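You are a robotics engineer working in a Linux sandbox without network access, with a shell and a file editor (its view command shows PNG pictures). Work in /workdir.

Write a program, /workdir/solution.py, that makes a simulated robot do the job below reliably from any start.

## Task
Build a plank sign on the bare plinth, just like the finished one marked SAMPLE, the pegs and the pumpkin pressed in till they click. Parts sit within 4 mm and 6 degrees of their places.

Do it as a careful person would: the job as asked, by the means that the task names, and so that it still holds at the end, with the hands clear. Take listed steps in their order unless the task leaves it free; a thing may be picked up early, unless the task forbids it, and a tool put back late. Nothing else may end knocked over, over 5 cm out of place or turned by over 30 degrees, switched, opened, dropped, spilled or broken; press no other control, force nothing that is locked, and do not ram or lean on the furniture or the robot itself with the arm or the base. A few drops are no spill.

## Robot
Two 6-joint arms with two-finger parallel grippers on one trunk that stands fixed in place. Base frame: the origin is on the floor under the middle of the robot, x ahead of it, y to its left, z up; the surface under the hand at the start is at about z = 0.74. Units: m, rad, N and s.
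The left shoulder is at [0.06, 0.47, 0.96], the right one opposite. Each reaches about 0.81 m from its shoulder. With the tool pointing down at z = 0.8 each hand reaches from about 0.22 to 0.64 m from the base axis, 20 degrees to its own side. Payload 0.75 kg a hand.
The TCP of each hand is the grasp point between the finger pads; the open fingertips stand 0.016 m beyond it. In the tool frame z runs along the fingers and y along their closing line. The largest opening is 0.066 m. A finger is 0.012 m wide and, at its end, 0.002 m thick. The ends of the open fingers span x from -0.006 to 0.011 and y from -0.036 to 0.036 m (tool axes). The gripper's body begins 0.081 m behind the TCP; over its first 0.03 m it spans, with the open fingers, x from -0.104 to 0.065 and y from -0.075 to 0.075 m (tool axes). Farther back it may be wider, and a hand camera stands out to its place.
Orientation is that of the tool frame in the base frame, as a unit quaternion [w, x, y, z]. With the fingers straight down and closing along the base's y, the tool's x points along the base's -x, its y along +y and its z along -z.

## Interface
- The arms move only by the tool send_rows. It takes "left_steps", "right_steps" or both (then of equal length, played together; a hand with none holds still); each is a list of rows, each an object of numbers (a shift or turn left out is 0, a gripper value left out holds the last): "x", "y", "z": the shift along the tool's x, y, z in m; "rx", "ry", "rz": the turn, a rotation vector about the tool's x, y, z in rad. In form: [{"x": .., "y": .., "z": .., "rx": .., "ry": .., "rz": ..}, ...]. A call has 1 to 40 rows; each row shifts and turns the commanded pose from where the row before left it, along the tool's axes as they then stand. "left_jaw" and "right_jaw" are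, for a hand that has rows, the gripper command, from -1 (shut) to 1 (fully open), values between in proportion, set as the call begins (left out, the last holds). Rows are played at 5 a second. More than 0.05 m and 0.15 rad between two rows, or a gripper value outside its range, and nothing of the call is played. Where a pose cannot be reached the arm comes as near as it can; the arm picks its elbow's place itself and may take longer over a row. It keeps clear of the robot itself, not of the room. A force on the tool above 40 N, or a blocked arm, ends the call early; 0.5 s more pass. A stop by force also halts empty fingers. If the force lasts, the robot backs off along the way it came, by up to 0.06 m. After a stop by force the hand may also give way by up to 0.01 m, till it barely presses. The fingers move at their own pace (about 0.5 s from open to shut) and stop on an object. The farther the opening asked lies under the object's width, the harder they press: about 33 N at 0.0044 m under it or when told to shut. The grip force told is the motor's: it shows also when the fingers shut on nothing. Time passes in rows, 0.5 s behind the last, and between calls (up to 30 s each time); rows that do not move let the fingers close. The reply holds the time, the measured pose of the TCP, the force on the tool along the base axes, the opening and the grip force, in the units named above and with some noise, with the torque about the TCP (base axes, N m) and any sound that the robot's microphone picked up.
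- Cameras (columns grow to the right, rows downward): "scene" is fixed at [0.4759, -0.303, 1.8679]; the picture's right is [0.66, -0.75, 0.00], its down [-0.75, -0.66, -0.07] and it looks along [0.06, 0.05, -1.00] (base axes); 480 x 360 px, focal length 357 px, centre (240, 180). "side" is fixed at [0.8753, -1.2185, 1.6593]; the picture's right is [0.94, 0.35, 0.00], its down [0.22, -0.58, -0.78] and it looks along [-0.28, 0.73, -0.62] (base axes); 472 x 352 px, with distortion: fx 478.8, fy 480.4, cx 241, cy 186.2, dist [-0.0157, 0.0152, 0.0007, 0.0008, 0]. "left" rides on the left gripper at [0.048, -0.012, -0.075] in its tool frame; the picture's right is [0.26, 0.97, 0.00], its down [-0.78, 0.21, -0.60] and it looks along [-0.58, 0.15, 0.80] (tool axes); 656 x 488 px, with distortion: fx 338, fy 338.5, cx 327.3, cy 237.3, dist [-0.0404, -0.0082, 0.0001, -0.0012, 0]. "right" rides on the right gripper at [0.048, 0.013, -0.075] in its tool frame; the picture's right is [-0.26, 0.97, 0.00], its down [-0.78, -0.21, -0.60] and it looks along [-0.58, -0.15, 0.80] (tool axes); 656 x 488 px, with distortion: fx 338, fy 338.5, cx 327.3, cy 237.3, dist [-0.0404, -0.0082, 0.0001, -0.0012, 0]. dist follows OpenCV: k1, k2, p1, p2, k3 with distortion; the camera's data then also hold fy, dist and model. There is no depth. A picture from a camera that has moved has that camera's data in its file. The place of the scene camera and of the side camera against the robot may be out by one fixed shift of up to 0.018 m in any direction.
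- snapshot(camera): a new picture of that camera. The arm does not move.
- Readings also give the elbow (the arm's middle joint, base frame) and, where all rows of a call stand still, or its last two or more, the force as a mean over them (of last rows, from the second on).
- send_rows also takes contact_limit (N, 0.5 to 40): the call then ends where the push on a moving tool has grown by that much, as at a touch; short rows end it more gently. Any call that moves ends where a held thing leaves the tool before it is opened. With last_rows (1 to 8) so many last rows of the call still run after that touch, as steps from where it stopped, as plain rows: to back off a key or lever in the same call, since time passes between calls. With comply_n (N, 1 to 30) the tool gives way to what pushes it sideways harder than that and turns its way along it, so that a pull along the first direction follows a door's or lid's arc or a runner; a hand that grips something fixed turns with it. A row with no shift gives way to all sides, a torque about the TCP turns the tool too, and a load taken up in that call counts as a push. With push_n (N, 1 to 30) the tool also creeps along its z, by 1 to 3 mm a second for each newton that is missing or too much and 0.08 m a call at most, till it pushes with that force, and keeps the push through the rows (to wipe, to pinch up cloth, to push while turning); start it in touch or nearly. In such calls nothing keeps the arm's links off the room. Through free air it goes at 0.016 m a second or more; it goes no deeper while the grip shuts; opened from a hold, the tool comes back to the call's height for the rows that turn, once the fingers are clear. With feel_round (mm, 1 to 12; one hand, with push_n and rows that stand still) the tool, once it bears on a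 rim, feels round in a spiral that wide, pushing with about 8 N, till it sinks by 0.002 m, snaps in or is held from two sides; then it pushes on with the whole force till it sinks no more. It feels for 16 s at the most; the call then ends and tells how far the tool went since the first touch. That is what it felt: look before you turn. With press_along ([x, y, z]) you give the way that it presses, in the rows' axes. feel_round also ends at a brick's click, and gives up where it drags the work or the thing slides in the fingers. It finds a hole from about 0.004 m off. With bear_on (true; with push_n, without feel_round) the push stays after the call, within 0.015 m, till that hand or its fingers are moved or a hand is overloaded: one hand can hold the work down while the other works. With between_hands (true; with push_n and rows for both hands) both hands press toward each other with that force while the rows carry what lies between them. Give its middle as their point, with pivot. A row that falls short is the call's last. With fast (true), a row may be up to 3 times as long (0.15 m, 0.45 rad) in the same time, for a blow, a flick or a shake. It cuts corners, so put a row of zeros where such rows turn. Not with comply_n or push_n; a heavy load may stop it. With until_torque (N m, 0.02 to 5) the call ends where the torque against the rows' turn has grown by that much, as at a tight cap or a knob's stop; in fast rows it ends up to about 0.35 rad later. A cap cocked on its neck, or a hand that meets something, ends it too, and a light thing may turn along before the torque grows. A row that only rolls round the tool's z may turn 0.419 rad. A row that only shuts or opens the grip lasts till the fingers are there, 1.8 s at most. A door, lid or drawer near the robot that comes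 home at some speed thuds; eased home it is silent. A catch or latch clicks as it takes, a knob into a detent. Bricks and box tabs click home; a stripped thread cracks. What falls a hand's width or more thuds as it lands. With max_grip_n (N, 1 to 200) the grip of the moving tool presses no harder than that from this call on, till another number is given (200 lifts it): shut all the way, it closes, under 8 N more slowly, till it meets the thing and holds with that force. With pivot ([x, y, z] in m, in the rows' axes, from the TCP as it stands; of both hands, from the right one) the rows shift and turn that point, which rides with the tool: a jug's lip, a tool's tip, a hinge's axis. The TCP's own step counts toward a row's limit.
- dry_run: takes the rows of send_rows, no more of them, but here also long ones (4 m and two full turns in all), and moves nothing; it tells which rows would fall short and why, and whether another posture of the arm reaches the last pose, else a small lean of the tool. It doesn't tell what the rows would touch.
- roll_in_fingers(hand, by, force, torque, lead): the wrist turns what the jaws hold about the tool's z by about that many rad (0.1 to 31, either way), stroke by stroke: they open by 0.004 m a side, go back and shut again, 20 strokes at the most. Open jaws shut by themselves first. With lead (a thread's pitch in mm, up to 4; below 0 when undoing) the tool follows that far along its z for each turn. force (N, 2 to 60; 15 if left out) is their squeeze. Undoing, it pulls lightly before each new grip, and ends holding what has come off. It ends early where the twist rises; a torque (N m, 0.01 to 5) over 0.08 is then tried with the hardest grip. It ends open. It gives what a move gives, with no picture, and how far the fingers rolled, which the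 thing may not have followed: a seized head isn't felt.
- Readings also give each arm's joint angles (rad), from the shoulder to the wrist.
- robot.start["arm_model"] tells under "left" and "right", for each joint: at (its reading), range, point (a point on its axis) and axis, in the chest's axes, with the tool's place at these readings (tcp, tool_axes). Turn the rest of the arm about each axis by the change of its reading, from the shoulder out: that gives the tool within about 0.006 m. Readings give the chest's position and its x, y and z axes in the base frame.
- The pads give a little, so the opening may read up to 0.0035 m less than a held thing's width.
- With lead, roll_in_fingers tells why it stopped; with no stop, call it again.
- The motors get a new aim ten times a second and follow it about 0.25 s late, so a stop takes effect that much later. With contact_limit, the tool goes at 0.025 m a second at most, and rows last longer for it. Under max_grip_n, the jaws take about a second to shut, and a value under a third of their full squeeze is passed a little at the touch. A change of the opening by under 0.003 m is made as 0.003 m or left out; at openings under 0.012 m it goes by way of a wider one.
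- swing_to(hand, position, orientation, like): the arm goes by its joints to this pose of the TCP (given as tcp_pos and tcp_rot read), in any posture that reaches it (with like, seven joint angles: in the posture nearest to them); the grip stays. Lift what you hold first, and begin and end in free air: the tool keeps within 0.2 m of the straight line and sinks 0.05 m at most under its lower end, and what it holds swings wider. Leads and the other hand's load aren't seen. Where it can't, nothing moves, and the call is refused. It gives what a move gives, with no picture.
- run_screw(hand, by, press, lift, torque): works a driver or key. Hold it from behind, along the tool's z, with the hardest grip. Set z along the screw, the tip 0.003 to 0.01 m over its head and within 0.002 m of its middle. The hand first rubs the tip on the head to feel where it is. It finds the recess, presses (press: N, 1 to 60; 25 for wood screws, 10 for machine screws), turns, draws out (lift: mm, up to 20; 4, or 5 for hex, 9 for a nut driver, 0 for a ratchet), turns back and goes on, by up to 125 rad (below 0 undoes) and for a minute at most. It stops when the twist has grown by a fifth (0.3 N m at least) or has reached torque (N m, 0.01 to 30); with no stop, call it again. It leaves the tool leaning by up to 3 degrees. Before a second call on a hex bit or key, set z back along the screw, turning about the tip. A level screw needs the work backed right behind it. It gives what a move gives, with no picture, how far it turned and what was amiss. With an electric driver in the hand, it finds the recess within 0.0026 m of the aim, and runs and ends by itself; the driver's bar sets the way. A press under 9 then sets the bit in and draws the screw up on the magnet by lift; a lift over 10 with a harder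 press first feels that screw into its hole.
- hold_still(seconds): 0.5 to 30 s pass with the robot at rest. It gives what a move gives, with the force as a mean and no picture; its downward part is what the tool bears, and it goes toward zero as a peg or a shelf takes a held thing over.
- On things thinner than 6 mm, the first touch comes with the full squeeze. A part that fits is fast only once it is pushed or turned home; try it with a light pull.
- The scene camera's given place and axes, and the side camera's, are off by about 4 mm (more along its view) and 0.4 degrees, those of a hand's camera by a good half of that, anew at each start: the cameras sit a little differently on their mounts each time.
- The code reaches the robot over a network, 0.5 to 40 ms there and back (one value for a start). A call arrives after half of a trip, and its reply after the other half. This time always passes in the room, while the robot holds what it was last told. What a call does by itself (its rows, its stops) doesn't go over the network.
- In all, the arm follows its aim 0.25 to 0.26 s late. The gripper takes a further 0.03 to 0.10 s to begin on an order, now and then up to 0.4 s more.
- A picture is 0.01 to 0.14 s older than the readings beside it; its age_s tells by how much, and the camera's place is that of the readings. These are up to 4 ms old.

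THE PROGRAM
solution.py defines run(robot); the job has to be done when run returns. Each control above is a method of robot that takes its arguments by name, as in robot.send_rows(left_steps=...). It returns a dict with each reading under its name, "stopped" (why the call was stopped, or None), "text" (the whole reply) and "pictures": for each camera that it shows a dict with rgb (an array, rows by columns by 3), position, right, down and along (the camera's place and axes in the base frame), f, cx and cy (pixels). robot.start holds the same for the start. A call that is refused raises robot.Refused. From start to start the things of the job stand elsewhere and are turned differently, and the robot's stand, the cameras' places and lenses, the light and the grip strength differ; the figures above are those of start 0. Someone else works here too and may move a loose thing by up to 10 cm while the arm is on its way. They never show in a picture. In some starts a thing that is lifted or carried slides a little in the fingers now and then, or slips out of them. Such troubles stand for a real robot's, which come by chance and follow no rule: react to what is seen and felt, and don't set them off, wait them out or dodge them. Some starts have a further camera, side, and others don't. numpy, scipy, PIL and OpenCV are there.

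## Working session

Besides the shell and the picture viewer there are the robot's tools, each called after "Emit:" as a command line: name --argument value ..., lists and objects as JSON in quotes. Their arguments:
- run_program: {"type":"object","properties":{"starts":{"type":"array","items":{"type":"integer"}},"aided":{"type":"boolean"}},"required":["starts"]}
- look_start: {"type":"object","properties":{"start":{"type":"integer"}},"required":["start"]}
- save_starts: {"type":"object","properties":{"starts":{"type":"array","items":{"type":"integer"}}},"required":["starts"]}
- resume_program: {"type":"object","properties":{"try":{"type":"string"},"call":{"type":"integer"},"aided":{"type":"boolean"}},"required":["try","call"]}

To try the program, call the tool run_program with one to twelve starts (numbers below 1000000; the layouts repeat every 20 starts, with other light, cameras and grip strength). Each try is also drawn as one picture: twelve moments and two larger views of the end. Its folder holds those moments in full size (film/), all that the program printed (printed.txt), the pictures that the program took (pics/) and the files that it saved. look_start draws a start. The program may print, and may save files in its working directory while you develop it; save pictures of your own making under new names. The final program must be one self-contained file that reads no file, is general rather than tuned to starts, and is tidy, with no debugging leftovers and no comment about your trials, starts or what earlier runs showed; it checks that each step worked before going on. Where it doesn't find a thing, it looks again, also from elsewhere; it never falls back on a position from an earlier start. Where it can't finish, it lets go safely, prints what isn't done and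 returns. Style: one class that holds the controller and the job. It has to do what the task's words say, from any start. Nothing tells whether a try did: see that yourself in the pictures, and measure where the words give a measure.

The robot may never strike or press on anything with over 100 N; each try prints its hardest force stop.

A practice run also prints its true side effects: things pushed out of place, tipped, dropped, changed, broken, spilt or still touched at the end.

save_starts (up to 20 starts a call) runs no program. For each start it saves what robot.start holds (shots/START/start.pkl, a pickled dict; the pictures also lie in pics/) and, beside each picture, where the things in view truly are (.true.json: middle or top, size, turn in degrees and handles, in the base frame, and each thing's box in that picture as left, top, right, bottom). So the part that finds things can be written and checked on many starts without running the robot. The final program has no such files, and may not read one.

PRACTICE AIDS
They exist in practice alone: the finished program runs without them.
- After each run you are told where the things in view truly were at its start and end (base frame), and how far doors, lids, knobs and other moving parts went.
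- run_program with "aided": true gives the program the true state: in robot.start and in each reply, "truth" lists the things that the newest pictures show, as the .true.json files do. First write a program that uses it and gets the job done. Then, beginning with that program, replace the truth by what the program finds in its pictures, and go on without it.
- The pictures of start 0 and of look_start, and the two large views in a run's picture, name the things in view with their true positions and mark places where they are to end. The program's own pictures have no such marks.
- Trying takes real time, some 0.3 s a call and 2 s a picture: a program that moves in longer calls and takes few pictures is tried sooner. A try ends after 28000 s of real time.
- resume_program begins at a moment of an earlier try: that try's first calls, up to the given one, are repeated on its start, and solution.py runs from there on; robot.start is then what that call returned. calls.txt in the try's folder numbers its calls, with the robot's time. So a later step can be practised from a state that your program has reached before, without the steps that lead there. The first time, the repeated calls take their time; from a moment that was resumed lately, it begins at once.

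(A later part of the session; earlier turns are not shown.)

```bash
cd /workdir; cat src/h_planning.py src/j_job.py
```

```text
    # ------------------------------------------------------------ planning

    def task(self, thing, site=None):
        """The poses in the sign that a part may take, with the plinth where it is or at a site.

        The part begins to go in from `rise` over its goal, and is let go `sink` over it at most.
        """
        site, rise, sink = self.where(self.plinth) if site is None else site, 0.012, 0
        if thing.form is POST:
            places, rise = [SOCKETS[[post is thing for post in self.posts].index(True)]], rise + TENON
        elif thing.form is PLANK:
            level = [plank is thing for plank in self.planks].index(True)
            places, depth = [plank_place(level)], POST_TOP - level * PLANK_HIGH
            rise, sink = depth + 0.016, max(0, depth - 0.05)
        elif thing.form is RAIL:
            places = [shift(0, SOCKET_Y, RAIL_Z) @ turn(np.pi * axis) for axis in (0 * X, X, Y, Z)]
        else:
            holes = [(x, SOCKET_Y, RAIL_Z + RAIL_HALF) for x in (-PEG_X, PEG_X)]
            holes = holes if thing.form is PEG else [(*PUMPKIN_AT, PLINTH_TOP)]
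            places = [shift(hole - (thing.form.tip + thing.form.depth) * Z) @ turn(roll * Z)
                      for hole in holes for roll in degrees(180, 15)[1:]]
            rise, sink = rise + thing.form.depth + 0.02 * (thing.form is PUMPKIN), -0.001 - 0.002 * (thing.form is PUMPKIN)
        taken = [(inv(self.where(self.plinth)) @ self.where(other))[:3, 3]
                 for other in self.things if other.seated and other.form is thing.form and other is not thing]
        places = [T for T in places if all(np.linalg.norm(T[:3, 3] - at) > 0.02 for at in taken)]
        return Record(goals=site @ np.array(places), rise=rise, sink=sink, extra=0.0)

    def effort(self, hand, hold, poses, rise, sink=0):
        """How awkward it is to reach tool poses, to back off from them and to rise above them."""
        at, backed, above = (strain(self.solve(hand, T)) for T in (
            shift(0, 0, sink) @ poses, shift(0, 0, sink) @ poses @ hold.back, shift(0, 0, rise) @ poses))
        return at + above / 2 + backed / 4

    def fits_in(self, hand, hold, T, rise, planes, own, spare=0.0):
        """Whether the hand has room to take or leave a thing at tool pose T, and to lift it."""
        width, everything = min(OPENING, hold.width + SPARE), np.vstack([planes, own])
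        checks = ((T, width, everything), (T @ hold.back, width, everything), (T, hold.width - 0.003, planes),
                  (shift(0, 0, rise / 2) @ T, hold.width, planes), (shift(0, 0, rise) @ T, hold.width, planes))
        return all(self.room(hand, self.solve(hand, U), near, opening, finger_planes=planes) > spare
                   for U, opening, near in checks)

    def lift_of(self, thing):
        return 0.055 if thing.form.pieces else 0.04

    def plan(self, thing, task, holds=None, start=None):
        """The best hand and grasp for moving a thing to one of a task's goals, or None."""
        start = self.where(thing) if start is None else start
        planes, lift = self.obstacles(but=[thing]), self.lift_of(thing)
        options = [(hold.costs + self.effort(hand, hold, start @ hold.ways, lift), hand, hold)
                   for hand, hold in itertools.product(HANDS, holds or thing.form.grasps)]
        best, own = Record(cost=HOPELESS), planes_of([(thing.form, start)])
        for takes, hand, hold in sorted(options, key=lambda option: option[0].min()):
            if takes.min() + np.min(task.extra) > best.cost - 0.1:
                break
            gives = self.giving(hand, hold, task)
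            take = next((k for k in np.argsort(takes)[:12] if takes[k] + gives.min() < best.cost - 0.1
                         and self.fits_in(hand, hold, start @ hold.ways[k], lift, planes, own)), None)
            if take is not None:
                cost, goal = self.choose_goal(hand, thing, hold, task, planes, best.cost - takes[take])
                if goal is not None:
                    best = Record(cost=cost + takes[take], thing=thing, hand=hand, hold=hold, way=hold.ways[take],
                                  task=task, poses=[goal, shift(0, 0, task.rise) @ goal])
        return best if best.cost < HOPELESS else None

    def giving(self, hand, hold, task):
        return task.extra + self.effort(hand, hold, task.goals @ hold.T, task.rise, task.sink)

    def choose_goal(self, hand, thing, hold, task, planes, limit=HOPELESS, spare=0.0):
        """The cost and the pose of the easiest goal at which a hand with this grasp has room."""
        costs = self.giving(hand, hold, task)
        for k in np.argsort(costs)[:25]:
            T = shift(0, 0, task.sink) @ task.goals[k]
            if costs[k] < limit and self.fits_in(hand, hold, T @ hold.T, task.rise - task.sink, planes,
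                                                 planes_of([(thing.form, T)]), spare):
                return costs[k], task.goals[k]
        return np.inf, None

    @staticmethod
    def clearance(placed, form, rest, states, table=1):
        """How far a thing that rests at each (x, y, yaw) is, seen from above, from all that is placed."""
        def cell(points):
            return (points[..., :2] - MAP_CORNER) / CELL

        free = np.ones(MAP_SIZE, np.uint8) * table
        for other, T in placed:
            cv2.fillConvexPoly(free, cv2.convexHull(np.int32(cell(move(T, other.cloud)) + 0.5)), 0)
        distance = np.minimum(cv2.distanceTransform(free, cv2.DIST_L2, 5), 100) * np.float32(CELL)
        points = move(rest, form.cloud)[:, :2]
        points = points[np.unique(np.round(points / 0.02), axis=0, return_index=True)[1]]
        corners = move(rest, np.vstack([body.points for body in form.solids]))[:, :2]
        points = np.vstack([points, corners[ConvexHull(corners).vertices]]) @ (1, 1j)
        at = np.exp(1j * states[:, 2:]) * points + states[:, :1] + 1j * states[:, 1:2]
        return sample(distance, cell(np.stack([at.real, at.imag], -1))).min(1)

    def fixed(self):
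        return self.placed([self.post_rack, self.plank_rack, self.sample]) + [(PLATFORM, np.eye(4))]

    def loose(self):
        return [thing for thing in self.present() if not thing.seated and thing.parent is None
                and not among(thing, (self.post_rack, self.plank_rack, self.sample, self.plinth))]

    def ease(self, things, places, sites):
        """What it takes, obstacles apart, to bring each of some like parts to each place at each site."""
        chance = np.full((len(things), len(places), len(sites)), 1e-30)
        starts = np.array([self.where(thing) for thing in things])[:, None]
        for hand, hold in itertools.product(HANDS, things[0].form.grasps):
            takes = (hold.costs + self.effort(hand, hold, starts @ hold.ways, 0.04)).min(1)
            if takes.min() < 4:
                gives = 1.7 * strain(self.solve(hand, sites @ (np.array(places) @ hold.T)[:, None]))
                chance += np.exp(-(takes[:, None, None] + gives) / 0.3)
        return -0.3 * np.log(chance)

    def site_costs(self, states):
        """How ill each (x, y, yaw) of the plinth suits the building."""
        sites = np.array([flat(*state) for state in states])
        posts = self.ease(self.posts, [shift(0, 0, 0.03) @ T for T in SOCKETS], sites)
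        planks = self.ease(self.planks, [shift(0, SOCKET_Y, RAIL_Z + 0.012)], sites)
        beside = self.clearance(self.placed(self.planks + self.posts), BOARD, np.eye(4), states)
        posts = np.minimum(posts[0, 0] + posts[1, 1], posts[0, 1] + posts[1, 0])
        tools = sites @ np.array([pointing((*PUMPKIN_AT, 0.043), heading, 0.8) for heading in (1.2, 1.6, 2.0)])[:, None]
        front = np.min([strain(self.solve(hand, tools)) for hand in HANDS], 0)
        front += np.exp((0.24 - tools[..., 0, 3] + 0.13 * tools[..., 0, 2]) / 0.02)
        far = np.max([np.linalg.norm(states[:, :2] - arm.shoulder[:2, 3], axis=1) for arm in self.arms.values()], 0)
        return 0.4 * (posts + np.minimum(planks, 3.5).sum((0, 1)) / 2 + np.minimum(front.min(0), 3) / 1.5
                      + np.exp((0.085 - beside) / 0.02) + np.exp((far - 0.74) / 0.04))

    def plinth_way(self):
        """Poses that lead the plinth over the table to a good site, clear of racks and the sample."""
        T = self.where(self.plinth)
        axes = [now + step * np.arange(np.ceil((low - now) / step), np.floor((high - now) / step) + 1)
                for now, step, low, high in ((T[0, 3], 0.015, 0.23, 0.8), (T[1, 3], 0.015, -0.42, 0.42))]
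        axes.append(yaw_of(T) + np.radians(7.5) * np.arange(-16, 17))
        grid = np.stack(np.meshgrid(*axes, indexing="ij"), -1)
        states = grid.reshape(-1, 3)
        first = np.linalg.norm(states - (*T[:2, 3], yaw_of(T)), axis=1).argmin()
        hard = self.clearance(self.fixed(), PLINTH, np.eye(4), states)
        toll = 1 + 6 * np.exp(-hard / 0.012) + np.where(hard < min(0.009, hard[first] - 0.002), 1e3, 0)
        for thing in self.loose():
            toll += 0.6 * (self.clearance(self.placed([thing]), PLINTH, np.eye(4), states) < 0.02)
        index, moves, size = np.arange(len(states)).reshape(grid.shape[:3]), [], grid.shape[:3]
        for step in list(itertools.product((-1, 0, 1), repeat=3))[14:]:
            a, b = (index[tuple(slice(max(0, way * k), n + min(0, way * k)) for k, n in zip(step, size))].ravel()
                    for way in (1, -1))
            moves.append((a, b, np.linalg.norm(np.multiply(step, (0.015, 0.015, 0.022))) * (toll[a] + toll[b]) / 2))
        a, b, length = map(np.concatenate, zip(*moves))
        cost, before = dijkstra(csr_matrix((length, (a, b)), (len(states),) * 2), False, first, True)
        ends = np.flatnonzero((cost < 5) & (states[:, 0] < 0.52) & (np.abs(states[:, 1]) < 0.25) & (index.ravel() % 2 == 0))
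        ends = np.r_[first, ends]
        cost = cost[ends] + self.site_costs(states[ends]) + 0.3 * np.exp(-hard[ends] / 0.012) + 0.25 * (ends != first)
        way = [ends[cost.argmin()]]
        while way[-1] != first:
            way.append(before[way[-1]])
        way = states[way[::-1]]
        way[1:-1] = (way[:-2] + way[1:-1] + way[2:]) / 3
        return [flat(*state) for state in way]

    def plan_drag(self, way):
        """The hand and grasp that take the plinth farthest along its way, or None."""
        options, planes = [], self.obstacles(but=[self.plinth])
        for hand, hold in itertools.product(HANDS, PLINTH.grasps):
            for T, cost in zip(hold.ways, hold.costs):
                efforts = self.effort(hand, hold, np.array(way) @ T, 0.0)
                count = np.argmin(np.r_[efforts < 4, False])
                if count > 1:
                    options.append((cost + efforts[:count].max() / 2, count, hand, hold, T))

        def worth(option):
            return option[0] + 3 * (1 - option[1] / len(way)) + (option[1] < len(way))

        best = None
        for cost, count, hand, hold, T in sorted(options, key=worth)[:60]:
            if best and worth((cost, count)) >= worth(best):
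                break
            if self.fits_in(hand, hold, way[0] @ T, 0.0, planes, planes_of([(PLINTH, way[0])])):
                clear = [self.room(hand, self.solve(hand, U @ T), planes, hold.width + SPARE) > 0.003 for U in way[:count]]
                option = cost, np.argmin(clear + [False]), hand, hold, T
                if option[1] > 1 and (best is None or worth(option) < worth(best)):
                    best = option
        return best and Record(thing=self.plinth, poses=way[1:best[1]], hand=best[2], hold=best[3], way=best[4])

    def onward(self, thing, places, site):
        """What it would take to set a part in from each of some like places, with the plinth at a site."""
        costs, task, options = np.full(len(places), BLOCKED), self.task(thing, site), []
        planes = self.obstacles(but=self.loose() + [thing, self.plinth])
        for hand, hold in itertools.product(HANDS, thing.form.grasps):
            ways = [T for T in [hold.T, turn(np.pi * Z) @ hold.T][:1 + bool(thing.form.pieces)] if (places[0] @ T)[2, 2] < -0.6]
            give = self.giving(hand, hold, task).min() if ways else np.inf
            if give < 4:
                takes = hold.costs.min() + np.min([self.effort(hand, hold, places @ T, self.lift_of(thing)) for T in ways], 0)
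                options.append((give, takes, hand, hold))
        for give, takes, hand, hold in sorted(options, key=lambda option: option[0] + option[1].min()):
            if (give + takes < np.minimum(costs, costs.min() + 2) - 0.3).any():
                costs = np.minimum(costs, takes + self.choose_goal(hand, thing, hold, task, planes, 4)[0])
        return costs

    def parking(self, thing, way, rest=None, sink=0):
        """The task of laying a part at a free place, off the plinth's way, from where it can go into the sign."""
        rest = rests(thing.form)[0] if rest is None else rest
        states = np.array(list(itertools.product(np.arange(0.24, 0.66, 0.03), np.arange(-0.66, 0.67, 0.03), degrees(180, 30)[1:])))
        others = self.placed([other for other in self.loose() if other is not thing]) + [(PLINTH, T) for T in way]
        room = self.clearance(self.fixed() + others, thing.form, rest, states, self.table)
        tall = self.clearance([(BOARD, way[-1])] + self.placed([post for post in self.posts if not post.seated]),
                              thing.form, rest, states)
        keep = np.argsort(-np.minimum(room / 0.022, tall / 0.06))[:max(100, np.sum((room > 0.022) & (tall > 0.06)))]
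        places = np.array([flat(*state) @ rest for state in states[keep]])
        extra = self.onward(thing, places, way[-1]) + 2 * np.exp(-room[keep] / 0.025) + 4 * np.exp(-tall[keep] / 0.05)
        extra += np.linalg.norm(places[:, :2, 3] - self.where(thing)[:2, 3], axis=1)
        twins = [np.eye(4)] + [turn(np.pi * X)] * (thing.form is RAIL)
        return Record(goals=np.vstack([places @ twin for twin in twins]), rise=0.04, sink=sink, extra=np.tile(extra, len(twins)))

    # ------------------------------------------------------------ the job

    def attempt(self, step, *things):
        """Tries a step; whether it worked."""
        try:
            step(*things)
        except (Trouble, self.robot.Refused) as trouble:
            self.trouble = trouble
            return False
        return True

    def persist(self, step, *things, tries=4):
        """Tries a step till it works, recovering in between."""
        for _ in range(tries):
            if self.attempt(step, *things):
                return
            trouble = self.trouble
            for hand in HANDS:
                self.attempt(self.recover, hand)
            if isinstance(trouble, Blocked):
                break
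        raise trouble

    def recover(self, hand):
        """Makes sure of an arm's aim, draws its load out of the work and lays down what has slipped."""
        arm = self.arms[hand]
        if not arm.anchored:
            self.anchor(hand)
        if arm.held and arm.width < 0.003:
            self.attempt(self.lose, arm.held)
        if arm.held:
            slipped, below = not self.grips(hand, arm.hold), arm.free_at - self.tool(hand)[2, 3]
            arm.hold = Record(**{**vars(arm.hold), "width": arm.width + 0.002})
            if below > 0:
                self.steer(hand, [shift(0, 0, below + 0.005) @ self.tool(hand)], 0.003)
            if slipped:
                self.lay_down(arm.held)
        elif self.reading[hand + "_gripper_force"] > 10:
            self.jaws(hand, min(OPENING, arm.width + SPARE))

    def draw_near(self):
        """Clears a way and pulls the plinth to where both hands can work on it."""
        self.empty_hands()
        for _ in range(5):
            self.need(self.plinth, self.post_rack, self.plank_rack, self.rail)
            self.attempt(self.need, self.pumpkin, *self.pegs)
            way = self.plinth_way()
            if len(way) == 1:
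                return
            states = np.array([(*T[:2, 3], yaw_of(T)) for T in way])
            for thing in sorted(self.loose(), key=lambda thing: not thing.form.pieces):
                if self.clearance(self.placed([thing]), PLINTH, np.eye(4), states).min() < 0.015:
                    self.park(thing, way)
            self.drag(way)

    def empty_hands(self, but=None):
        for arm in self.arms.values():
            if arm.held and arm.held is not but:
                self.lay_down(arm.held)

    def fetch(self, thing):
        """Takes up a part so that it can go into the sign, by way of a better place if need be."""
        for moves in range(3):
            self.need(self.plinth, thing.parent, thing)
            plan = self.plan(thing, self.task(thing))
            if plan and (plan.cost < 4 + 2 * moves or thing.form is POST or moves == 2):
                return self.pick(plan)
            try:
                self.park(thing, [self.where(self.plinth)], min(BLOCKED, plan.cost + 1) if plan else BLOCKED)
            except Blocked:
                if plan is None:
                    raise
                return self.pick(self.plan(thing, self.task(thing)) or plan)
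        raise Blocked(f"no hand can set the {thing.name} in")

    def mount(self, thing):
        """Fetches a part, sets it into the sign and checks it."""
        thing.tries += 1
        self.empty_hands(but=None if thing.tries % 3 == 0 else thing)
        if thing.form is PEG and thing.parent is self.plinth:
            return self.press_again(thing)
        if thing.parent not in HANDS:
            self.fetch(thing)
        self.need(self.plinth)
        hand, goal = thing.parent, self.hover(thing, self.task(thing))
        if goal is None:
            self.empty_hands()
            raise Trouble(f"the {thing.name} can't be set in the way it is held")
        if thing.form.pieces:
            return self.seat_knob(thing, goal)
        {"post": self.seat_post, "plank": self.seat_plank, "rail": self.seat_rail}[thing.name](thing, goal)
        self.study(self.snap(OTHER[hand]))
        if not thing.fits and not self.confirm(thing, OTHER[hand]):
            self.lose(thing)
        if not self.in_place(thing):
            raise Trouble(f"the {thing.name} is not in its place")
        thing.seated = True

    def press_again(self, peg):
        """Takes a new hold on a peg that stands in its hole, and presses it home."""
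        T = self.where(peg)
        goal = shift(0, 0, self.task(peg).goals[0, 2, 3] - T[2, 3]) @ T
        plan = self.plan(peg, Record(goals=goal @ [turn(roll * Z) for roll in degrees(180, 15)], rise=0, sink=0, extra=0.0))
        if plan is None:
            raise Blocked("no hand can press the peg home")
        self.grab(plan)
        self.press_home(peg, shift(0, 0, goal[2, 3] - T[2, 3]) @ self.where(peg))

    def in_place(self, thing):
        """Whether a part is measured to sit well within what the task allows."""
        T, middle = self.where(thing), move(inv(self.where(thing)), self.middle(thing))
        return any(np.linalg.norm(move(T, middle) - move(goal, middle)) < 0.0035 and
                   np.linalg.norm(untwist(inv(goal) @ T)[3:]) < 0.09 for goal in self.task(thing).goals)

    def order_posts(self):
        """Gives each post the socket that suits it; the posts, the one that goes farther first."""
        def cost(posts):
            self.posts = posts
            plans = [self.plan(post, self.task(post)) for post in posts]
            return sum(plan.cost if plan else HOPELESS for plan in plans)

        self.posts = min(self.posts[:], self.posts[::-1], key=cost)
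        shoulder = self.arms[self.nearer_hand(self.middle(self.post_rack))].shoulder
        return sorted(self.posts, key=lambda post: -np.linalg.norm((self.task(post).goals[0] - shoulder)[:3, 3]))

    def build(self):
        self.survey()
        self.attempt(lambda: self.persist(self.draw_near, tries=5))
        self.need(self.plinth)
        pumpkin = [self.pumpkin]
        for thing in pumpkin + self.order_posts() + pumpkin + self.planks + [self.rail] + self.pegs + pumpkin:
            if not thing.seated and not self.attempt(lambda: self.persist(self.mount, thing, tries=5)):
                if not thing.form.pieces:
                    raise self.trouble

    def run(self):
        """Does the job, leaves the hands clear and tells what isn't done."""
        self.attempt(self.build)
        trouble = self.trouble
        self.attempt(self.empty_hands)
        for hand in HANDS:
            self.attempt(self.persist, self.rest, hand)
        undone = [thing.name for thing in self.posts + self.planks + [self.rail] + self.pegs + [self.pumpkin] if not thing.seated]
        print(f"Not set in: {', '.join(undone)} ({trouble})." if undone else "The sign is built.")
```

```bash
cd /workdir; cat src/i_handling.py; cat dev/dbg.py dev/x2.py dev/build.sh
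```

```text
    # ------------------------------------------------------------ taking and leaving

    def take_hold(self, plan):
        """Looks at a thing from just before the grasp, then closes in and shuts the fingers."""
        thing, hand, hold = plan.thing, plan.hand, plan.hold
        expected = self.where(thing) @ plan.way
        self.make_way(hand, self.solve(hand, [expected] + [T @ hold.T for T in plan.poses]))
        self.look_from(hand, self.solve(hand, expected @ hold.back))
        if not thing.fits and not self.confirm(thing, hand):
            self.lose(thing)
        T = self.where(thing) @ plan.way
        if np.linalg.norm(untwist(inv(expected) @ T) * (1, 1, 1, 0.05, 0.05, 0.05)) > 0.012:
            raise Trouble(f"the {thing.name} has shifted")
        self.travel(hand, self.solve(hand, T @ hold.back))
        self.jaws(hand, min(OPENING, hold.width + SPARE))
        for part, within in ((0.45, 0.003), (0, 0.0018)):
            self.settle(hand, between(T, T @ hold.back, part), hold.pinch, within, tries=3)
        self.jaws(hand, 0)
        if not self.grips(hand, hold):
            self.let_go(hand, hold)
            self.doubt(thing, TUMBLE if thing.form.pieces else NUDGE / 3, shift(self.where(thing)[:3, 3]))
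            raise Trouble(f"the grasp missed the {thing.name}")

    def grips(self, hand, hold):
        return abs(self.arms[hand].width - hold.width + 0.002) < 0.003 + 0.13 * hold.width

    def grab(self, plan):
        """Takes hold of a thing, which from then on rides with the hand."""
        thing, hand, hold, arm = plan.thing, plan.hand, plan.hold, self.arms[plan.hand]
        if thing.form.pieces:
            self.rename(thing, plan.way @ inv(hold.T))
            plan.way = hold.T
        self.take_hold(plan)
        inside = inv(self.tool(hand)) @ self.where(thing)
        pinch = move(inside @ hold.T, hold.pinch)
        inside = shift(0, -pinch[1], 0) @ turn(swing((inside @ hold.T)[:3, 1], Y), pinch) @ inside
        self.put(thing, self.tool(hand) @ inside, SLIP + thing.form.roll, hand, self.tool(hand) @ shift(pinch))
        arm.held, arm.hold, thing.seated = thing, hold, False

    def pick(self, plan):
        self.grab(plan)
        self.steer(plan.hand, [shift(0, 0, self.lift_of(plan.thing)) @ self.tool(plan.hand)], 0.008)

    def let_go(self, hand, hold):
        """Opens the fingers and backs off."""
        self.jaws(hand, min(OPENING, hold.width + SPARE))
        self.steer(hand, [self.tool(hand) @ hold.back], 0.01)

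    def release(self, thing, T, spread, parent=None):
        """Lets go of a thing, which is expected to come to rest at T."""
        hand, arm = thing.parent, self.arms[thing.parent]
        self.put(thing, T, spread, parent)
        arm.held = None
        self.let_go(hand, arm.hold)

    def posture_for(self, thing, T):
        return self.solve(thing.parent, T @ inv(thing.value))

    def guide(self, thing, poses, step=0.004, force=0, point=(0, 0, 0), tremble=8):
        """Moves a held thing through poses, perhaps pushing down with one of its points."""
        push = (-force * Z, move(thing.value, point)) if force else None
        self.steer(thing.parent, [T @ inv(thing.value) for T in poses], step, tremble, push)

    def align(self, thing, T, point=(0, 0, 0), **how):
        return self.settle(thing.parent, T @ inv(thing.value), move(thing.value, point), **how)

    def miss(self, thing, T, point=(0, 0, 0)):
        """How far a point of a thing is from where it would be at pose T."""
        return move(self.where(thing), point) - move(T, point)

    def hover(self, thing, task):
        """Carries a held thing to over the easiest goal; that goal, or None."""
        hand = thing.parent
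        hold = Record(**{**vars(self.arms[hand].hold), "T": inv(thing.value)})
        planes = self.obstacles(but=[thing])
        goals = (self.choose_goal(hand, thing, hold, task, planes, spare=spare)[1] for spare in (0, -0.003))
        goal = next((goal for goal in goals if goal is not None), None)
        if goal is not None:
            self.travel(hand, self.posture_for(thing, shift(0, 0, task.rise) @ goal))
            self.arms[hand].free_at = self.tool(hand)[2, 3] - 0.005
        return goal

    def lowest(self, thing, goal, height):
        """The pose nearest to a goal to which the hand has room to lower a part from a height."""
        hand = thing.parent
        planes, width = self.obstacles(but=[thing], arm=OTHER[hand]), self.arms[hand].hold.width + SPARE
        for lower in np.r_[np.arange(height, 0.002, -0.003), 0]:
            if self.room(hand, self.posture_for(thing, shift(0, 0, lower) @ goal), planes, width) < 0:
                break
            height = lower
        return shift(0, 0, height) @ goal

    def park(self, thing, way, limit=None):
        """Moves a part off the plinth's way, or to where it can go on from at less than a cost."""
        task, holds = self.parking(thing, way), None
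        if thing.form.pieces:
            self.rename(thing, turn(np.arctan2(*self.where(thing)[2, 1::-1]) * Z))
            holds = rough_grasps(thing.form, self.where(thing))
        task.extra[task.extra > (limit or HOPELESS)] = np.inf
        for _ in range(8):
            plan = self.plan(thing, task, holds)
            if plan is None:
                break
            if limit is None or self.plan(thing, self.task(thing), start=plan.poses[0]):
                self.pick(plan)
                return self.lay_down(thing, task)
            task.extra[np.abs(task.goals - plan.poses[0])[:, :3].max((1, 2)) < 0.05] = np.inf
            task.extra[np.linalg.norm((task.goals - plan.poses[0])[:, :3, 3], axis=1) < 0.07] += 0.5
        raise Blocked(f"the {thing.name} can't be moved to a better place")

    def lay_down(self, thing, task=None):
        """Lays a held part on the table, as a task has it or else in any way that the grasp allows."""
        def tasks():
            if task:
                yield task
            upright = pose(self.where(thing)[:3, :3])
            for rest in (None, shift(0, 0, -move(upright, thing.form.cloud)[:, 2].min()) @ upright):
                yield self.parking(thing, [self.where(self.plinth)], rest, sink=0.015)

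        goal = next((goal for goal in (self.hover(thing, each) for each in tasks()) if goal is not None), None)
        if goal is None:
            raise Trouble(f"there is no place to lay the {thing.name} down")
        low = self.lowest(thing, goal, 0.015)
        self.align(thing, shift(0, 0, 0.008) @ low, within=0.003, tries=2)
        self.guide(thing, [low], force=1, tremble=0)
        self.release(thing, goal, TUMBLE if thing.form.pieces else NUDGE / 3)

    def drag(self, way):
        """Pulls the plinth by a socket's wall along as much of its way as one grasp allows."""
        plan = self.plan_drag(way)
        if plan is None:
            raise Trouble("no hand can pull the plinth")
        hand = plan.hand
        self.take_hold(plan)
        inside = inv(self.tool(hand)) @ self.where(self.plinth)
        self.steer(hand, [T @ inv(inside) for T in plan.poses], 0.01, push=(-1.5 * Z, plan.hold.pinch))
        T = self.tool(hand) @ inside
        self.put(self.plinth, flat(*T[:2, 3], yaw_of(T)), (0.006, 0.006, 0.0002, 0.001, 0.001, 0.06))
        self.let_go(hand, plan.hold)
        if not self.confirm(self.plinth, hand):
            self.lose(self.plinth)

    # ------------------------------------------------------------ setting parts in

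    def watch(self, thing, partners, points, goal, within):
        """Measures points of a held part against the things they go into, with the other hand's camera."""
        hand, view, seen = thing.parent, None, [False] * (1 + len(partners))
        self.doubt(thing, SLIP, self.tool(hand))
        start = self.where(thing)
        avoid = [self.posture_for(thing, T) for T in (start, between(start, goal, 0.5), goal)]

        def drift():
            return np.vstack([self.drift(thing, partner, point)[:2] for partner, point in zip(partners, points)])

        for _ in range(3):
            view = self.look(OTHER[hand], [thing] + partners, move(start, np.mean(points, 0)), (0.17, 0.23, 0.3, 0.4),
                             avoid=avoid, unlike=view, drift=drift()) or view
            seen = [before or view and other.fits for before, other in zip(seen, [thing] + partners)]
            if all(seen) and self.scatter(drift()) < within:
                break
        for other, fitted in zip(partners, seen[1:]):
            if not fitted and not self.confirm(other, OTHER[hand]) and other.fits is False:
                self.lose(other)
        if not seen[0]:
            raise Trouble(f"the {thing.name} can't be made out in the hand")

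    def glance(self, thing, base):
        """Measures a held part anew, with the other hand's camera as it stands."""
        self.doubt(thing, (SLIP + thing.form.roll) / 5, self.tool(thing.parent))
        for other in [base] + [self.rail] * 2 * (thing.form is PEG):
            self.doubt(other, NUDGE / 20, self.where(other))
        self.study(self.snap(OTHER[thing.parent]))

    def line_up(self, thing, T, within):
        """Brings a long part to a pose, again if it is seen to have slid in the fingers."""
        for _ in range(3):
            self.align(thing, T, within=within, lever=0.08)
            before = self.where(thing)
            self.glance(thing, self.plinth)
            if thing.fits is False:
                break
            if np.linalg.norm(untwist(inv(before) @ self.where(thing)) * (1, 1, 1, 0.02, 0.1, 0.1)) < 0.0015:
                return
        raise Trouble(f"the {thing.name} doesn't keep still in the hand")

    def tap(self, thing, top, point):
        """Comes down with a point of a held part on where its hole should be, and follows it as it sinks."""
        def sunk():
            return -self.miss(thing, top, point)[2]

        if thing.form.pieces:
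            self.guide(thing, [shift(0, 0, 0.005) @ top, shift(0, 0, -0.006) @ top], 0.002, tremble=0)
            for force in (3, 6, 9):
                if sunk() > 0.0075 or force > 3 and sunk() < 0.001:
                    break
                self.guide(thing, [shift(0, 0, -sunk() - 0.003) @ top], 0.002, force, point)
        else:
            self.guide(thing, [shift(0, 0, 0.005) @ top, top], 0.002, tremble=0)
            self.guide(thing, [top], 0.002, 3.5, point, tremble=0)
            if 0.0015 < sunk() < 0.004:
                self.guide(thing, [shift(0, 0, -0.002) @ self.where(thing)], 0.002, 3.5, point, tremble=4)

    def tap_in(self, thing, base, goal, point, depth, enough):
        """Taps a point of a part on its hole till it sinks deep enough, each time nearer to where the hole is seen.

        If that doesn't find the hole, the taps spread round it. Returns the goal where it went in.
        """
        aim, place = np.zeros(3), inv(self.where(base)) @ goal
        self.align(thing, shift(0, 0, depth + 0.008) @ goal, point, within=0.0015, tries=2)
        for count in range(14):
            self.tap(thing, shift(aim + depth * Z) @ goal, point)
            self.glance(thing, base)
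            goal = self.where(base) @ place
            miss = self.miss(thing, goal, point)
            if miss[2] < depth - enough:
                return shift(miss * (0.7, 0.7, 0)) @ goal
            spread = 0.0009 * np.sqrt(max(0, count - 1)) * np.array([np.cos(2.4 * count), np.sin(2.4 * count), 0])
            aim = np.clip(aim - 0.4 * (miss - spread) * (1, 1, 0), -0.005, 0.005)
        raise Trouble(f"the {thing.name} doesn't find its hole")

    def seat_post(self, post, goal):
        place = inv(self.where(self.plinth)) @ goal
        self.watch(post, [self.plinth], [-TENON * Z], goal, 0.0006)
        goal = self.tap_in(post, self.plinth, self.where(self.plinth) @ place, -TENON * Z, TENON, 0.004)
        self.guide(post, [goal], 0.004, 2, -TENON * Z, tremble=4)
        self.guide(post, [goal], tremble=0)
        self.release(post, self.where(self.plinth) @ place, (0.0004, 0.0004, 0.002, 0.01, 0.01, 0.02), self.plinth)

    def bridge(self, goal, x):
        """A goal moved to lie centred between two points, one at x in each post's top."""
        ends = [move(self.where(post), (x, 0, POST_TOP)) for post in self.posts]
        along = (ends[1] - ends[0]) * (1, 1, 0)
        aside = (np.mean(ends, 0) - goal[:3, 3]) * (1, 1, 0)
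        return shift(aside) @ turn(swing(goal[:3, 0], along * np.sign(along @ goal[:3, 0])), goal[:3, 3]) @ goal

    def seat_plank(self, plank, goal):
        """Dips one end into its groove, then the other, and lowers the plank as far as the hand can go."""
        place = inv(self.where(self.plinth)) @ goal
        depth = PLINTH_TOP + POST_TOP - place[2, 3]
        self.watch(plank, self.posts, [-PLANK_HALF * X, PLANK_HALF * X], shift(0, 0, max(0, depth - 0.12)) @ goal, 0.0012)
        goal = self.bridge(self.where(self.plinth) @ place, 0)

        def dipped(end, inset, height):
            return goal @ shift(-end * inset, 0, depth + height) @ turn(0.07 * end * Y, end * PLANK_HALF * X)

        end = min((-1, 1), key=lambda end: strain(self.posture_for(plank, dipped(end, 0, 0.004))))
        self.line_up(plank, dipped(end, 0.0035, 0.006), 0.0015)
        self.guide(plank, [dipped(end, 0.0035, -0.008), dipped(end, -0.002, -0.008),
                           goal @ shift(0.002 * end, 0, depth - 0.012), goal @ shift(0, 0, depth - 0.025)], 0.003)
        if self.miss(plank, goal)[2] > depth - 0.018:
            raise Trouble("the plank missed its grooves")
        self.guide(plank, [self.lowest(plank, goal, depth - 0.025)], 0.008)
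        self.release(plank, goal, (0.001, 0.0005, 0.001, 0.01, 0.005, 0.004), self.plinth)

    def seat_rail(self, rail, goal):
        place = inv(self.where(self.plinth)) @ goal
        self.watch(rail, self.posts, [move(inv(goal), self.middle(post)) * X for post in self.posts], goal, 0.0009)
        goal = self.bridge(self.where(self.plinth) @ place, POST_HOLE)
        self.line_up(rail, shift(0, 0, 0.006) @ goal, 0.001)
        self.guide(rail, [goal], 0.002, tremble=0)
        self.guide(rail, [goal], 0.002, 1, tremble=0)
        self.release(rail, goal, (0.0015, 0.0015, 0.0005, 0.005, 0.003, 0.015), self.plinth)

    def seat_knob(self, thing, goal):
        """Leads a peg's or the pumpkin's tip into each hole on its way, and presses it home."""
        shaft, tip = thing.form.depth, thing.form.tip * Z
        holes = [(self.plinth, (*PUMPKIN_AT, PLINTH_TOP), shaft, 0.007)]
        if thing.form is PEG:
            post = min(self.posts, key=lambda post: np.linalg.norm(self.middle(post) - goal[:3, 3]))
            end = np.sign(move(inv(self.where(self.rail)), goal[:3, 3])[0])
            holes = [(self.rail, (end * PEG_X, 0, 0), shaft, 0.007),
                     (post, (POST_HOLE, 0, POST_TOP), shaft - 2 * RAIL_HALF, 0.0015)]
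        self.watch(thing, [hole[0] for hole in holes], [tip] * len(holes), goal, 0.0007)
        self.sounds.clear()
        for base, hole, depth, enough in holes:
            goal = shift((move(self.where(base), hole) - goal[:3, 3]) * (1, 1, 0)) @ goal
            goal = self.tap_in(thing, base, goal, tip, depth, enough)
        self.press_home(thing, goal)

    def clicked(self):
        return [sound for sound in self.sounds if sound in ("snap", "pop")][-1:] == ["snap"]

    def press_home(self, thing, goal):
        """Presses ever harder, and in the end with a wiggle, till the part clicks.

        A peg is left in its hole even without a click: wedged there, it would draw the post out.
        """
        for count, force in enumerate((4, 8, 12, 15, 18, 21, 23, 23)):
            height = self.miss(thing, goal)[2]
            if self.clicked() or height < -0.005:
                break
            wiggle = 0.0015 * (count > 4) * np.array([np.cos(2.4 * count), np.sin(2.4 * count), 0])
            self.guide(thing, [shift(wiggle + max(0, height - 0.004) * Z) @ goal], 0.003, force)
        if self.clicked() or thing.form is PEG:
            reached = shift(0, 0, self.miss(thing, goal)[2]) @ goal
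            self.guide(thing, [reached], 0.003, 3, tremble=0)
            self.release(thing, goal if self.clicked() else reached, PLAY / 2, self.plinth)
        thing.seated = self.clicked()
        if not thing.seated:
            raise Trouble(f"the {thing.name} doesn't click")


# ================================================================ development only
import time as _time, pickle as _pickle, io as _io, traceback as _tb, os as _os
np.set_printoptions(precision=3, suppress=True, linewidth=200)
_FORMS = {k: v for k, v in list(globals().items()) if isinstance(v, Record) and hasattr(v, 'cloud')}
_LOG = []


def L(*a):
    _LOG.append(' '.join(('%.3f' % x) if isinstance(x, (float, np.floating)) else str(x) for x in a))


class _P(_pickle.Pickler):
    def persistent_id(self, o):
        if isinstance(o, Record):
            return next((k for k, v in _FORMS.items() if v is o), None)


class _U(_pickle.Unpickler):
    def persistent_load(self, k):
        return _FORMS[k]


class Spy:
    def __init__(s, robot):
        s.r, s.start, s.Refused, s.n, s.truth, s.t = robot, robot.start, robot.Refused, 0, {}, 0

    def __getattr__(s, name):
        def call(**k):
            s.n += 1
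            r = getattr(s.r, name)(**k)
            s.t = r.get('time_s', s.t)
            if r.get('truth'): s.truth = r['truth']
            if r.get('stopped'): L('   STOP', s.n, r['stopped'])
            if r.get('heard'): L('   HEARD', s.n, r['heard'])
            return r
        return call


def mm(v): return np.round(np.asarray(v) * 1e3, 1)
def err(A, B):
    d = untwist(inv(A) @ B); return '%s mm %s deg' % (mm(d[:3]), np.round(np.degrees(d[3:]), 1))


class Debug(SignBuilder):
    def __init__(self, robot, state=None):
        if state is None:
            super().__init__(Spy(robot))
        else:
            self.robot = Spy(robot); d = _U(open(state, 'rb')).load(); self.robot.n = d.pop('_n'); vars(self).update(d)
            self.take_in(robot.start)
            for a in self.arms.values():
                for k, v in dict(bias=np.zeros(6), give=np.zeros(6), gain=.9).items(): vars(a).setdefault(k, v)

    def save(self, name):
        d = {k: v for k, v in vars(self).items() if k not in ('robot', 'last')}; d['trouble'] = None; d['_n'] = self.robot.n
        d['reading'] = {k: v for k, v in d['reading'].items() if k != 'pictures'}
        with open('ck_%03d_%s.pkl' % (self.robot.n, name), 'wb') as f: _P(f).dump(d)

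    def draw(self, view, things=None):
        im = np.uint8(view.rgb)[..., ::-1].copy(); m = self.outline(view, things or self.present(), spacing=6)
        if m is not None:
            o, p = find_edges(view.rgb, m.pixels, m.normals, 3); ok = ((p > 0) & (abs(o) < (.9 + 1.2 * m.slop)[:, None])).any(1)
            for u, k in zip(m.pixels, ok): cv2.circle(im, tuple((u + .5).astype(int)), 1, (0, 255, 0) if k else (0, 0, 255), -1)
        cv2.imwrite('v%03d_%s.jpg' % (self.robot.n, view.camera), im)

    def study(self, view):
        C = self.eye(view)[0]
        if view.camera != 'scene' and KEEP: self.save('pre'); _pickle.dump((view.camera, view.lens), open('pic_%03d.pkl' % self.robot.n, 'wb'))
        super().study(view)
        d = untwist(inv(C) @ self.eye(view)[0])
        L('  see', self.robot.n, view.camera, 'd %.1fmm %.1fdeg' % (np.linalg.norm(d[:3]) * 1e3, np.degrees(np.linalg.norm(d[3:]))),
          'ok:', sum(t.fits is True for t in self.present()), 'bad:', [t.name for t in self.present() if t.fits is False])
        self.draw(view)
        return view


    def attempt(self, step, *things):
        r = super().attempt(step, *things)
        if not r and self.trouble is not getattr(self, 'last', 0):
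            self.last = self.trouble; TROUBLES.append('%d:%s' % (self.robot.n, str(self.trouble)[:70]))
            L('!!', self.robot.n, self.trouble, '@', '>'.join(f.name for f in _tb.extract_tb(self.trouble.__traceback__) if f.name not in ('f', 'attempt')))
        return r

    def state(self, hand):
        a = self.arms[hand]
        return 'F', np.round(self.reading[hand + '_force']).astype(int), 'lead', np.round(mm(a.sent - a.q - friction(a.q)[0] - a.bias)).astype(int), 'w %.1f' % (a.width * 1e3)

    def guide(self, thing, poses, step=0.004, force=0, point=(0, 0, 0), **k):
        r = super().guide(thing, poses, step, force, point, **k)
        R = self.where(self.plinth)[:3, :3]
        L('  guide', self.robot.n, 'f', force, 'miss', mm(self.miss(thing, poses[-1], point) @ R),
          'rot', np.round(np.degrees(untwist(self.where(thing) @ inv(poses[-1]))[3:] @ R), 1), *self.state(thing.parent))
        if FILM and force < 5 and thing.name in ("plank", "rail"): self.draw(self.snap(OTHER[thing.parent]))
        return r

    def settle(self, hand, T, *a, **k):
        n = self.robot.n; r = super().settle(hand, T, *a, **k)
        L('  settle', self.robot.n, 'tries', self.robot.n - n, 'left %.1f' % (r * 1e3))
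        return r

    def jaws(self, hand, width):
        super().jaws(hand, width)
        if width == 0: L('  shut', self.robot.n, 'w %.1f' % (self.arms[hand].width * 1e3), 'grip', self.reading[hand + '_gripper_force'])

    def watch(self, thing, partners, points, goal, within):
        before = thing.value
        try: super().watch(thing, partners, points, goal, within)
        finally: L('  watch', self.robot.n, 'in hand', err(before, thing.value), 'scatter', [float(mm(self.scatter(self.drift(thing, p, x)[:2]))) for p, x in zip(partners, points)])

    def take_hold(self, plan):
        h = plan.hold
        L('  hold', plan.hand, 'cost %.1f' % getattr(plan, 'cost', 0), 'at', mm(move(h.T, h.pinch)), 'z', np.round(h.T[:3, 2], 2), 'y', np.round(h.T[:3, 1], 2), 'skew %.0f' % np.degrees(np.arcsin(abs((self.where(plan.thing) @ plan.way)[2, 1]))))
        super().take_hold(plan)
        if FILM: self.draw(self.snap(plan.hand))

    def mount(self, thing):
        L('> mount', thing.name, '@%d t=%.0f' % (self.robot.n, self.robot.t)); self.save('mount_' + thing.name)
        super().mount(thing)
        self.true_sign([thing])

    def true_sign(self, things=None):
        T = self.robot.truth; T = T.get('things', []) if isinstance(T, dict) else T
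        P = [t for t in T if 'bare' in t['name']]
        for thing in things or []:
            L('  est', thing.name, thing.fits, err(self.nearest_goal(thing), self.where(thing)))
        if P:
            P = flat(*P[0]['centre'][:2], np.radians(P[0]['yaw']))
            for t in T:
                c = move(inv(P), t['centre'])
                if abs(c[0]) < .14 and abs(c[1]) < .06 and 'bare' not in t['name'] and (things is None or min(np.linalg.norm(self.middle(x) - t['centre']) for x in things) < .025):
                    L('  true', t['name'], np.round(mm(c)), round(np.degrees(wrap(np.radians(t['yaw']) - yaw_of(P)))), t['tilt'])

    def nearest_goal(self, thing):
        W = self.where(thing)
        return min(self.task(thing).goals, key=lambda G: np.linalg.norm((G - W) * (.05, .05, .05, 1)))


KEEP = FILM = False
TROUBLES = []


def traced(name, show=None):
    def f(self, *a, **k):
        t0, n0 = _time.process_time(), self.robot.n
        names = [getattr(x, 'name', x) for x in a if isinstance(x, str) or hasattr(x, 'name')]
        L('>', name, *names, '@%d t=%.0f' % (n0, self.robot.t))
        if name in CHECKPOINTS: self.save(name)
        try:
            r = getattr(SignBuilder, name)(self, *a, **k)
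        except Exception as e:
            L('!', name, repr(e)); raise
        if show: L('<', name, show(self, r, *a), 'cpu %.1f' % (_time.process_time() - t0))
        return r
    if hasattr(SignBuilder, name): setattr(Debug, name, f)


CHECKPOINTS = ('drag', 'draw_near')
for _n in ('survey', 'search', 'sort_planks', 'find_groove', 'draw_near', 'drag', 'park', 'pick', 'recover', 'release'):
    traced(_n)
traced('find', lambda s, r, v, t, *a: (r, s.where(t)[:3, 3], round(np.degrees(yaw_of(s.where(t))))))
traced('fit_knob', lambda s, r, v, t, *a: (r, s.where(t)[:3, 3], s.where(t)[:3, 2]))


def guarded(robot, body, state=None):
    t0 = _time.time(); b = Debug(robot, state)
    try:
        body(b)
    except Exception:
        L(' > '.join(f.name for f in _tb.extract_tb(__import__('sys').exc_info()[2])[2:]), _tb.format_exc().split('\n')[-4:]); print(_tb.format_exc().split('\n')[-2][:200])
    b.save('end'); print(TROUBLES[:12])
    print('calls', b.robot.n, 'sim %.0f real %.0f cpu %.0f' % (b.robot.t, _time.time() - t0, _time.process_time()))
    open('log.txt', 'w').write('\n'.join(_LOG) + '\n')

FILM = False
def run(robot):
    guarded(robot, lambda b: b.run())
#!/bin/bash
# build.sh [experiment.py] -> solution.py (debug build); without argument the final build
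cd /workdir
if [ -n "$1" ]; then cat src/[a-y]_*.py dev/dbg.py "$1" > solution.py; else cat src/[a-z]_*.py > solution.py; fi
python -c "import ast;ast.parse(open('/workdir/solution.py').read())" && wc -l solution.py
```

```bash
cd /workdir; cat dev/ck.py dev/t6.py dev/ed.py dev/t.py dev/lg.sh dev/mockall.sh; ls runs | tail -4; ls runs/039_start61 | head -20; grep -n "search\|fit_knob" runs/039_start61/log.txt; ls runs/039_start61/pics | head -5
```

```text
from t import *
import sol
FORMS={k:v for k,v in vars(sol).items() if isinstance(v,Record) and hasattr(v,'cloud')}
class U(pickle.Unpickler):
    def persistent_load(s,k): return FORMS[k]
def ck(f,cls=SignBuilder):
    b=object.__new__(cls); vars(b).update(U(open(glob.glob('/workdir/runs/'+f+'*')[0],'rb')).load()); return b
from ck import *
from scipy.optimize import minimize
def knob2(radius, hh, shaft, flat_, stem=0.01, colour='orange'):
    tip=-hh-shaft; arc,around=np.linspace(-np.pi/2,np.pi/2,11),np.arange(28)*np.pi/14
    head=zip(radius*(flat_+(1-flat_)*np.cos(arc)),hh*np.sin(arc)); pin=zip([.0011,.00265,.00265],[tip,tip+.007,0])
    pieces=[np.array([(r*np.cos(a),r*np.sin(a),z) for r,z in line for a in around]) for line in (head,pin)]
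    m=Record(**vars(PUMPKIN if colour=='orange' else PEG)); m.pieces=pieces; m.radius,m.tip,m.half_height=radius,tip,hh; return m
data={'pumpkin':[],'peg':[]}
for run in ('039_start61','039_start32','037_start49','035_start24','035_start26'):
    f=sorted(glob.glob(f'/workdir/runs/{run}/ck_*draw_near*'))[0]; n=int(f.split('ck_')[1][:3])
    raws=sorted(glob.glob(f'/workdir/runs/{run}/pics/*right.png'))
    for vf in sorted(glob.glob(f'/workdir/runs/{run}/v*right.jpg')):
        k=int(vf.split('/v')[-1][:3])
        if not 26<k<=n: continue
        im=cv2.imread(vf)[::8,::8].astype(int); raw=min(raws[:25],key=lambda r:np.abs(cv2.imread(r)[::8,::8]-im).mean())
        b=ck(run+'/'+f.split('/')[-1]); v=b.view_of('right',load(raw))
        for t in [b.pumpkin]+b.pegs:
            if t.known and np.linalg.norm(b.eye(v)[0][:3,3]-b.where(t)[:3,3])<.27 and b.try_fit(v,[t],TUMBLE/4):
                m=b.outline(v,[t])
                if (m.slop<.3).sum()>=6 and (m.slop>.5).sum()>18: data[t.name].append((b,v,t,b.memory()))
for name,D in data.items():
    print(name,len(D))
    def cost(p,show=False):
        form=knob2(*(p[:3]*1e-3),p[3],colour='orange' if name=='pumpkin' else 'cream'); tot=[]; ims=[]
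        for b,v,t,mem in D:
            old=t.form; t.form=form; b.recall(mem); b.doubt(t,np.array([.002,.002,.0005,.1,.1,.1]),shift(b.where(t)[:3,3])); b.rng=np.random.default_rng(0)
            b.fit(v,[t],search=False); m=b.outline(v,[t],spacing=2); o,pw=find_edges(v.rgb,m.pixels,m.normals,6)
            r=np.where(pw>0,np.abs(o),6).min(1); tot.append(np.log1p((r/.7)**2).mean())
            if show:
                c=m.pixels.mean(0); ims.append(cv2.getRectSubPix(draw(b,v,[t],2),(290,290),tuple(map(float,2*c))))
            t.form=old
        return ims if show else np.mean(tot)
    p0=np.array([23,16.8,17.5,.52] if name=='pumpkin' else [15.7,11.2,34,.52]); print(cost(p0))
    p=np.array([22.5,15,20.5,.45]) if name=='pumpkin' else p0.copy(); best=cost(p)
    for step in (1,.5,.25):
      for rep in range(2):
        for k in range(4):
            for s in (1,-1):
                q=p.copy(); q[k]+=s*step*(.12 if k==3 else 1); c=cost(q)
                if c<best: best,p=c,q; break
    print(p,best); ims=cost(p,True)[:4]; ims+=[ims[0]*0]*(4-len(ims)); data[name]=np.hstack(ims)
cv2.imwrite('a.png',np.vstack(list(data.values())))
import os; os.chdir('/workdir')
import glob
def path(p): return p if '/' in p else glob.glob(f'src/{p}_*.py')[0]
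def sub(p,a,b):
    p=path(p); s=open(p).read(); assert a in s,(p,a); assert s.count(a)==1,(p,a,'many'); open(p,'w').write(s.replace(a,b))
def cut(p,a,z,b):
    "replace from the start of a up to the start of z (or the end) by b"
    p=path(p); s=open(p).read(); i=s.index(a); j=s.index(z,i+1) if z else len(s); open(p,'w').write(s[:i]+b+s[j:])
import sys,json,glob,pickle,time,os
sys.path.insert(0,'/workdir/dev')
src=''.join(open(f).read() for f in sorted(glob.glob('/workdir/src/[a-y]_*.py')))
open('/workdir/dev/sol.py','w').write(src)
from sol import *
from lay import things as truth
from mont import mont
np.set_printoptions(precision=3,suppress=True,linewidth=200)
def load(f):
    p=json.load(open(f[:-4]+'.json')); p['rgb']=cv2.imread(f)[...,::-1].copy(); return p
def draw(b,view,things=None,sc=1,crop=None):
    im=cv2.resize(np.uint8(view.rgb)[...,::-1].copy(),None,fx=sc,fy=sc,interpolation=cv2.INTER_CUBIC)
    m=b.outline(view,things or b.present(),spacing=4 if sc>1 else 6)
    if m is not None:
        o,p=find_edges(view.rgb,m.pixels,m.normals,3); ok=((p>0)&(abs(o)<(.9+1.2*m.slop)[:,None])).any(1)
        for u,k in zip(m.pixels,ok): cv2.circle(im,tuple(((u+.5)*sc).astype(int)),1,(0,255,0) if k else (0,0,255),-1)
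    return im
#!/bin/bash
# lg.sh RUN from to : compact log between two call numbers
awk -v a=${2:-0} -v b=${3:-9999} '{ if (match($0, /(@| )[0-9]+ /)) { t=substr($0,RSTART+1,RLENGTH-2); if ($1!="true" && $1!="hold" && $1!="est") n=t+0 } if (n>=a && n<=b) print }' /workdir/runs/$1*/log.txt | grep -v "  see.*bad: \[\]" | sed 's/  */ /g;s/ F \[.*w / w /;s/\[ /[/g;s/\. / /g;s/\.\]/]/g'
#!/bin/bash
cd /workdir; export OMP_NUM_THREADS=1 OPENBLAS_NUM_THREADS=1; python dev/t.py
python dev/mock.py $1 0 1 2 3 4 5 6 7 8 9 > dev/o1.txt 2>&1 & sleep 1
python dev/mock.py $1 10 11 12 13 14 15 16 17 18 19 > dev/o2.txt 2>&1; wait; cat dev/o1.txt dev/o2.txt
037_start49
038_start49
039_start32
039_start61
calls.txt
ck_058_draw_near.pkl
ck_073_drag.pkl
ck_086_drag.pkl
ck_101_mount_pumpkin.pkl
ck_106_mount_pumpkin.pkl
ck_141_mount_pumpkin.pkl
ck_172_mount_pumpkin.pkl
ck_178_mount_pumpkin.pkl
ck_210_mount_post.pkl
ck_245_mount_post.pkl
ck_271_mount_pumpkin.pkl
ck_301_mount_pumpkin.pkl
ck_306_mount_pumpkin.pkl
ck_336_mount_pumpkin.pkl
ck_370_mount_pumpkin.pkl
ck_375_mount_plank.pkl
ck_396_mount_plank.pkl
ck_421_mount_plank.pkl
ck_450_mount_plank.pkl
31:> search pumpkin @32 t=113
34:> fit_knob pumpkin @36 t=122
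35:< fit_knob (False, array([0.396, 0.154, 0.761]), array([ 0.372, -0.755,  0.54 ])) cpu 1.9
38:> fit_knob pumpkin @40 t=131
39:< fit_knob (False, array([0.355, 0.056, 0.761]), array([0.251, 0.963, 0.101])) cpu 3.0
42:> fit_knob pumpkin @44 t=141
43:< fit_knob (False, array([0.563, 0.164, 0.774]), array([0., 0., 1.])) cpu 2.5
47:> fit_knob pumpkin @50 t=164
48:< fit_knob (True, array([ 0.267, -0.313,  0.761]), array([-0.926, -0.35 ,  0.139])) cpu 2.5
49:> search peg @50 t=164
52:> fit_knob peg @54 t=176
53:< fit_knob (True, array([ 0.549, -0.479,  0.754]), array([ 0.676, -0.736,  0.036])) cpu 2.3
54:> search peg @54 t=176
57:> fit_knob peg @58 t=186
58:< fit_knob (True, array([ 0.294, -0.34 ,  0.753]), array([-0.885,  0.434,  0.169])) cpu 2.1
97:> search pumpkin @109 t=339
100:> fit_knob pumpkin @113 t=352
101:< fit_knob (True, array([ 0.269, -0.316,  0.76 ]), array([-0.707, -0.706,  0.045])) cpu 2.7
000_left.json
000_left.png
000_right.json
000_right.png
000_scene.json
```

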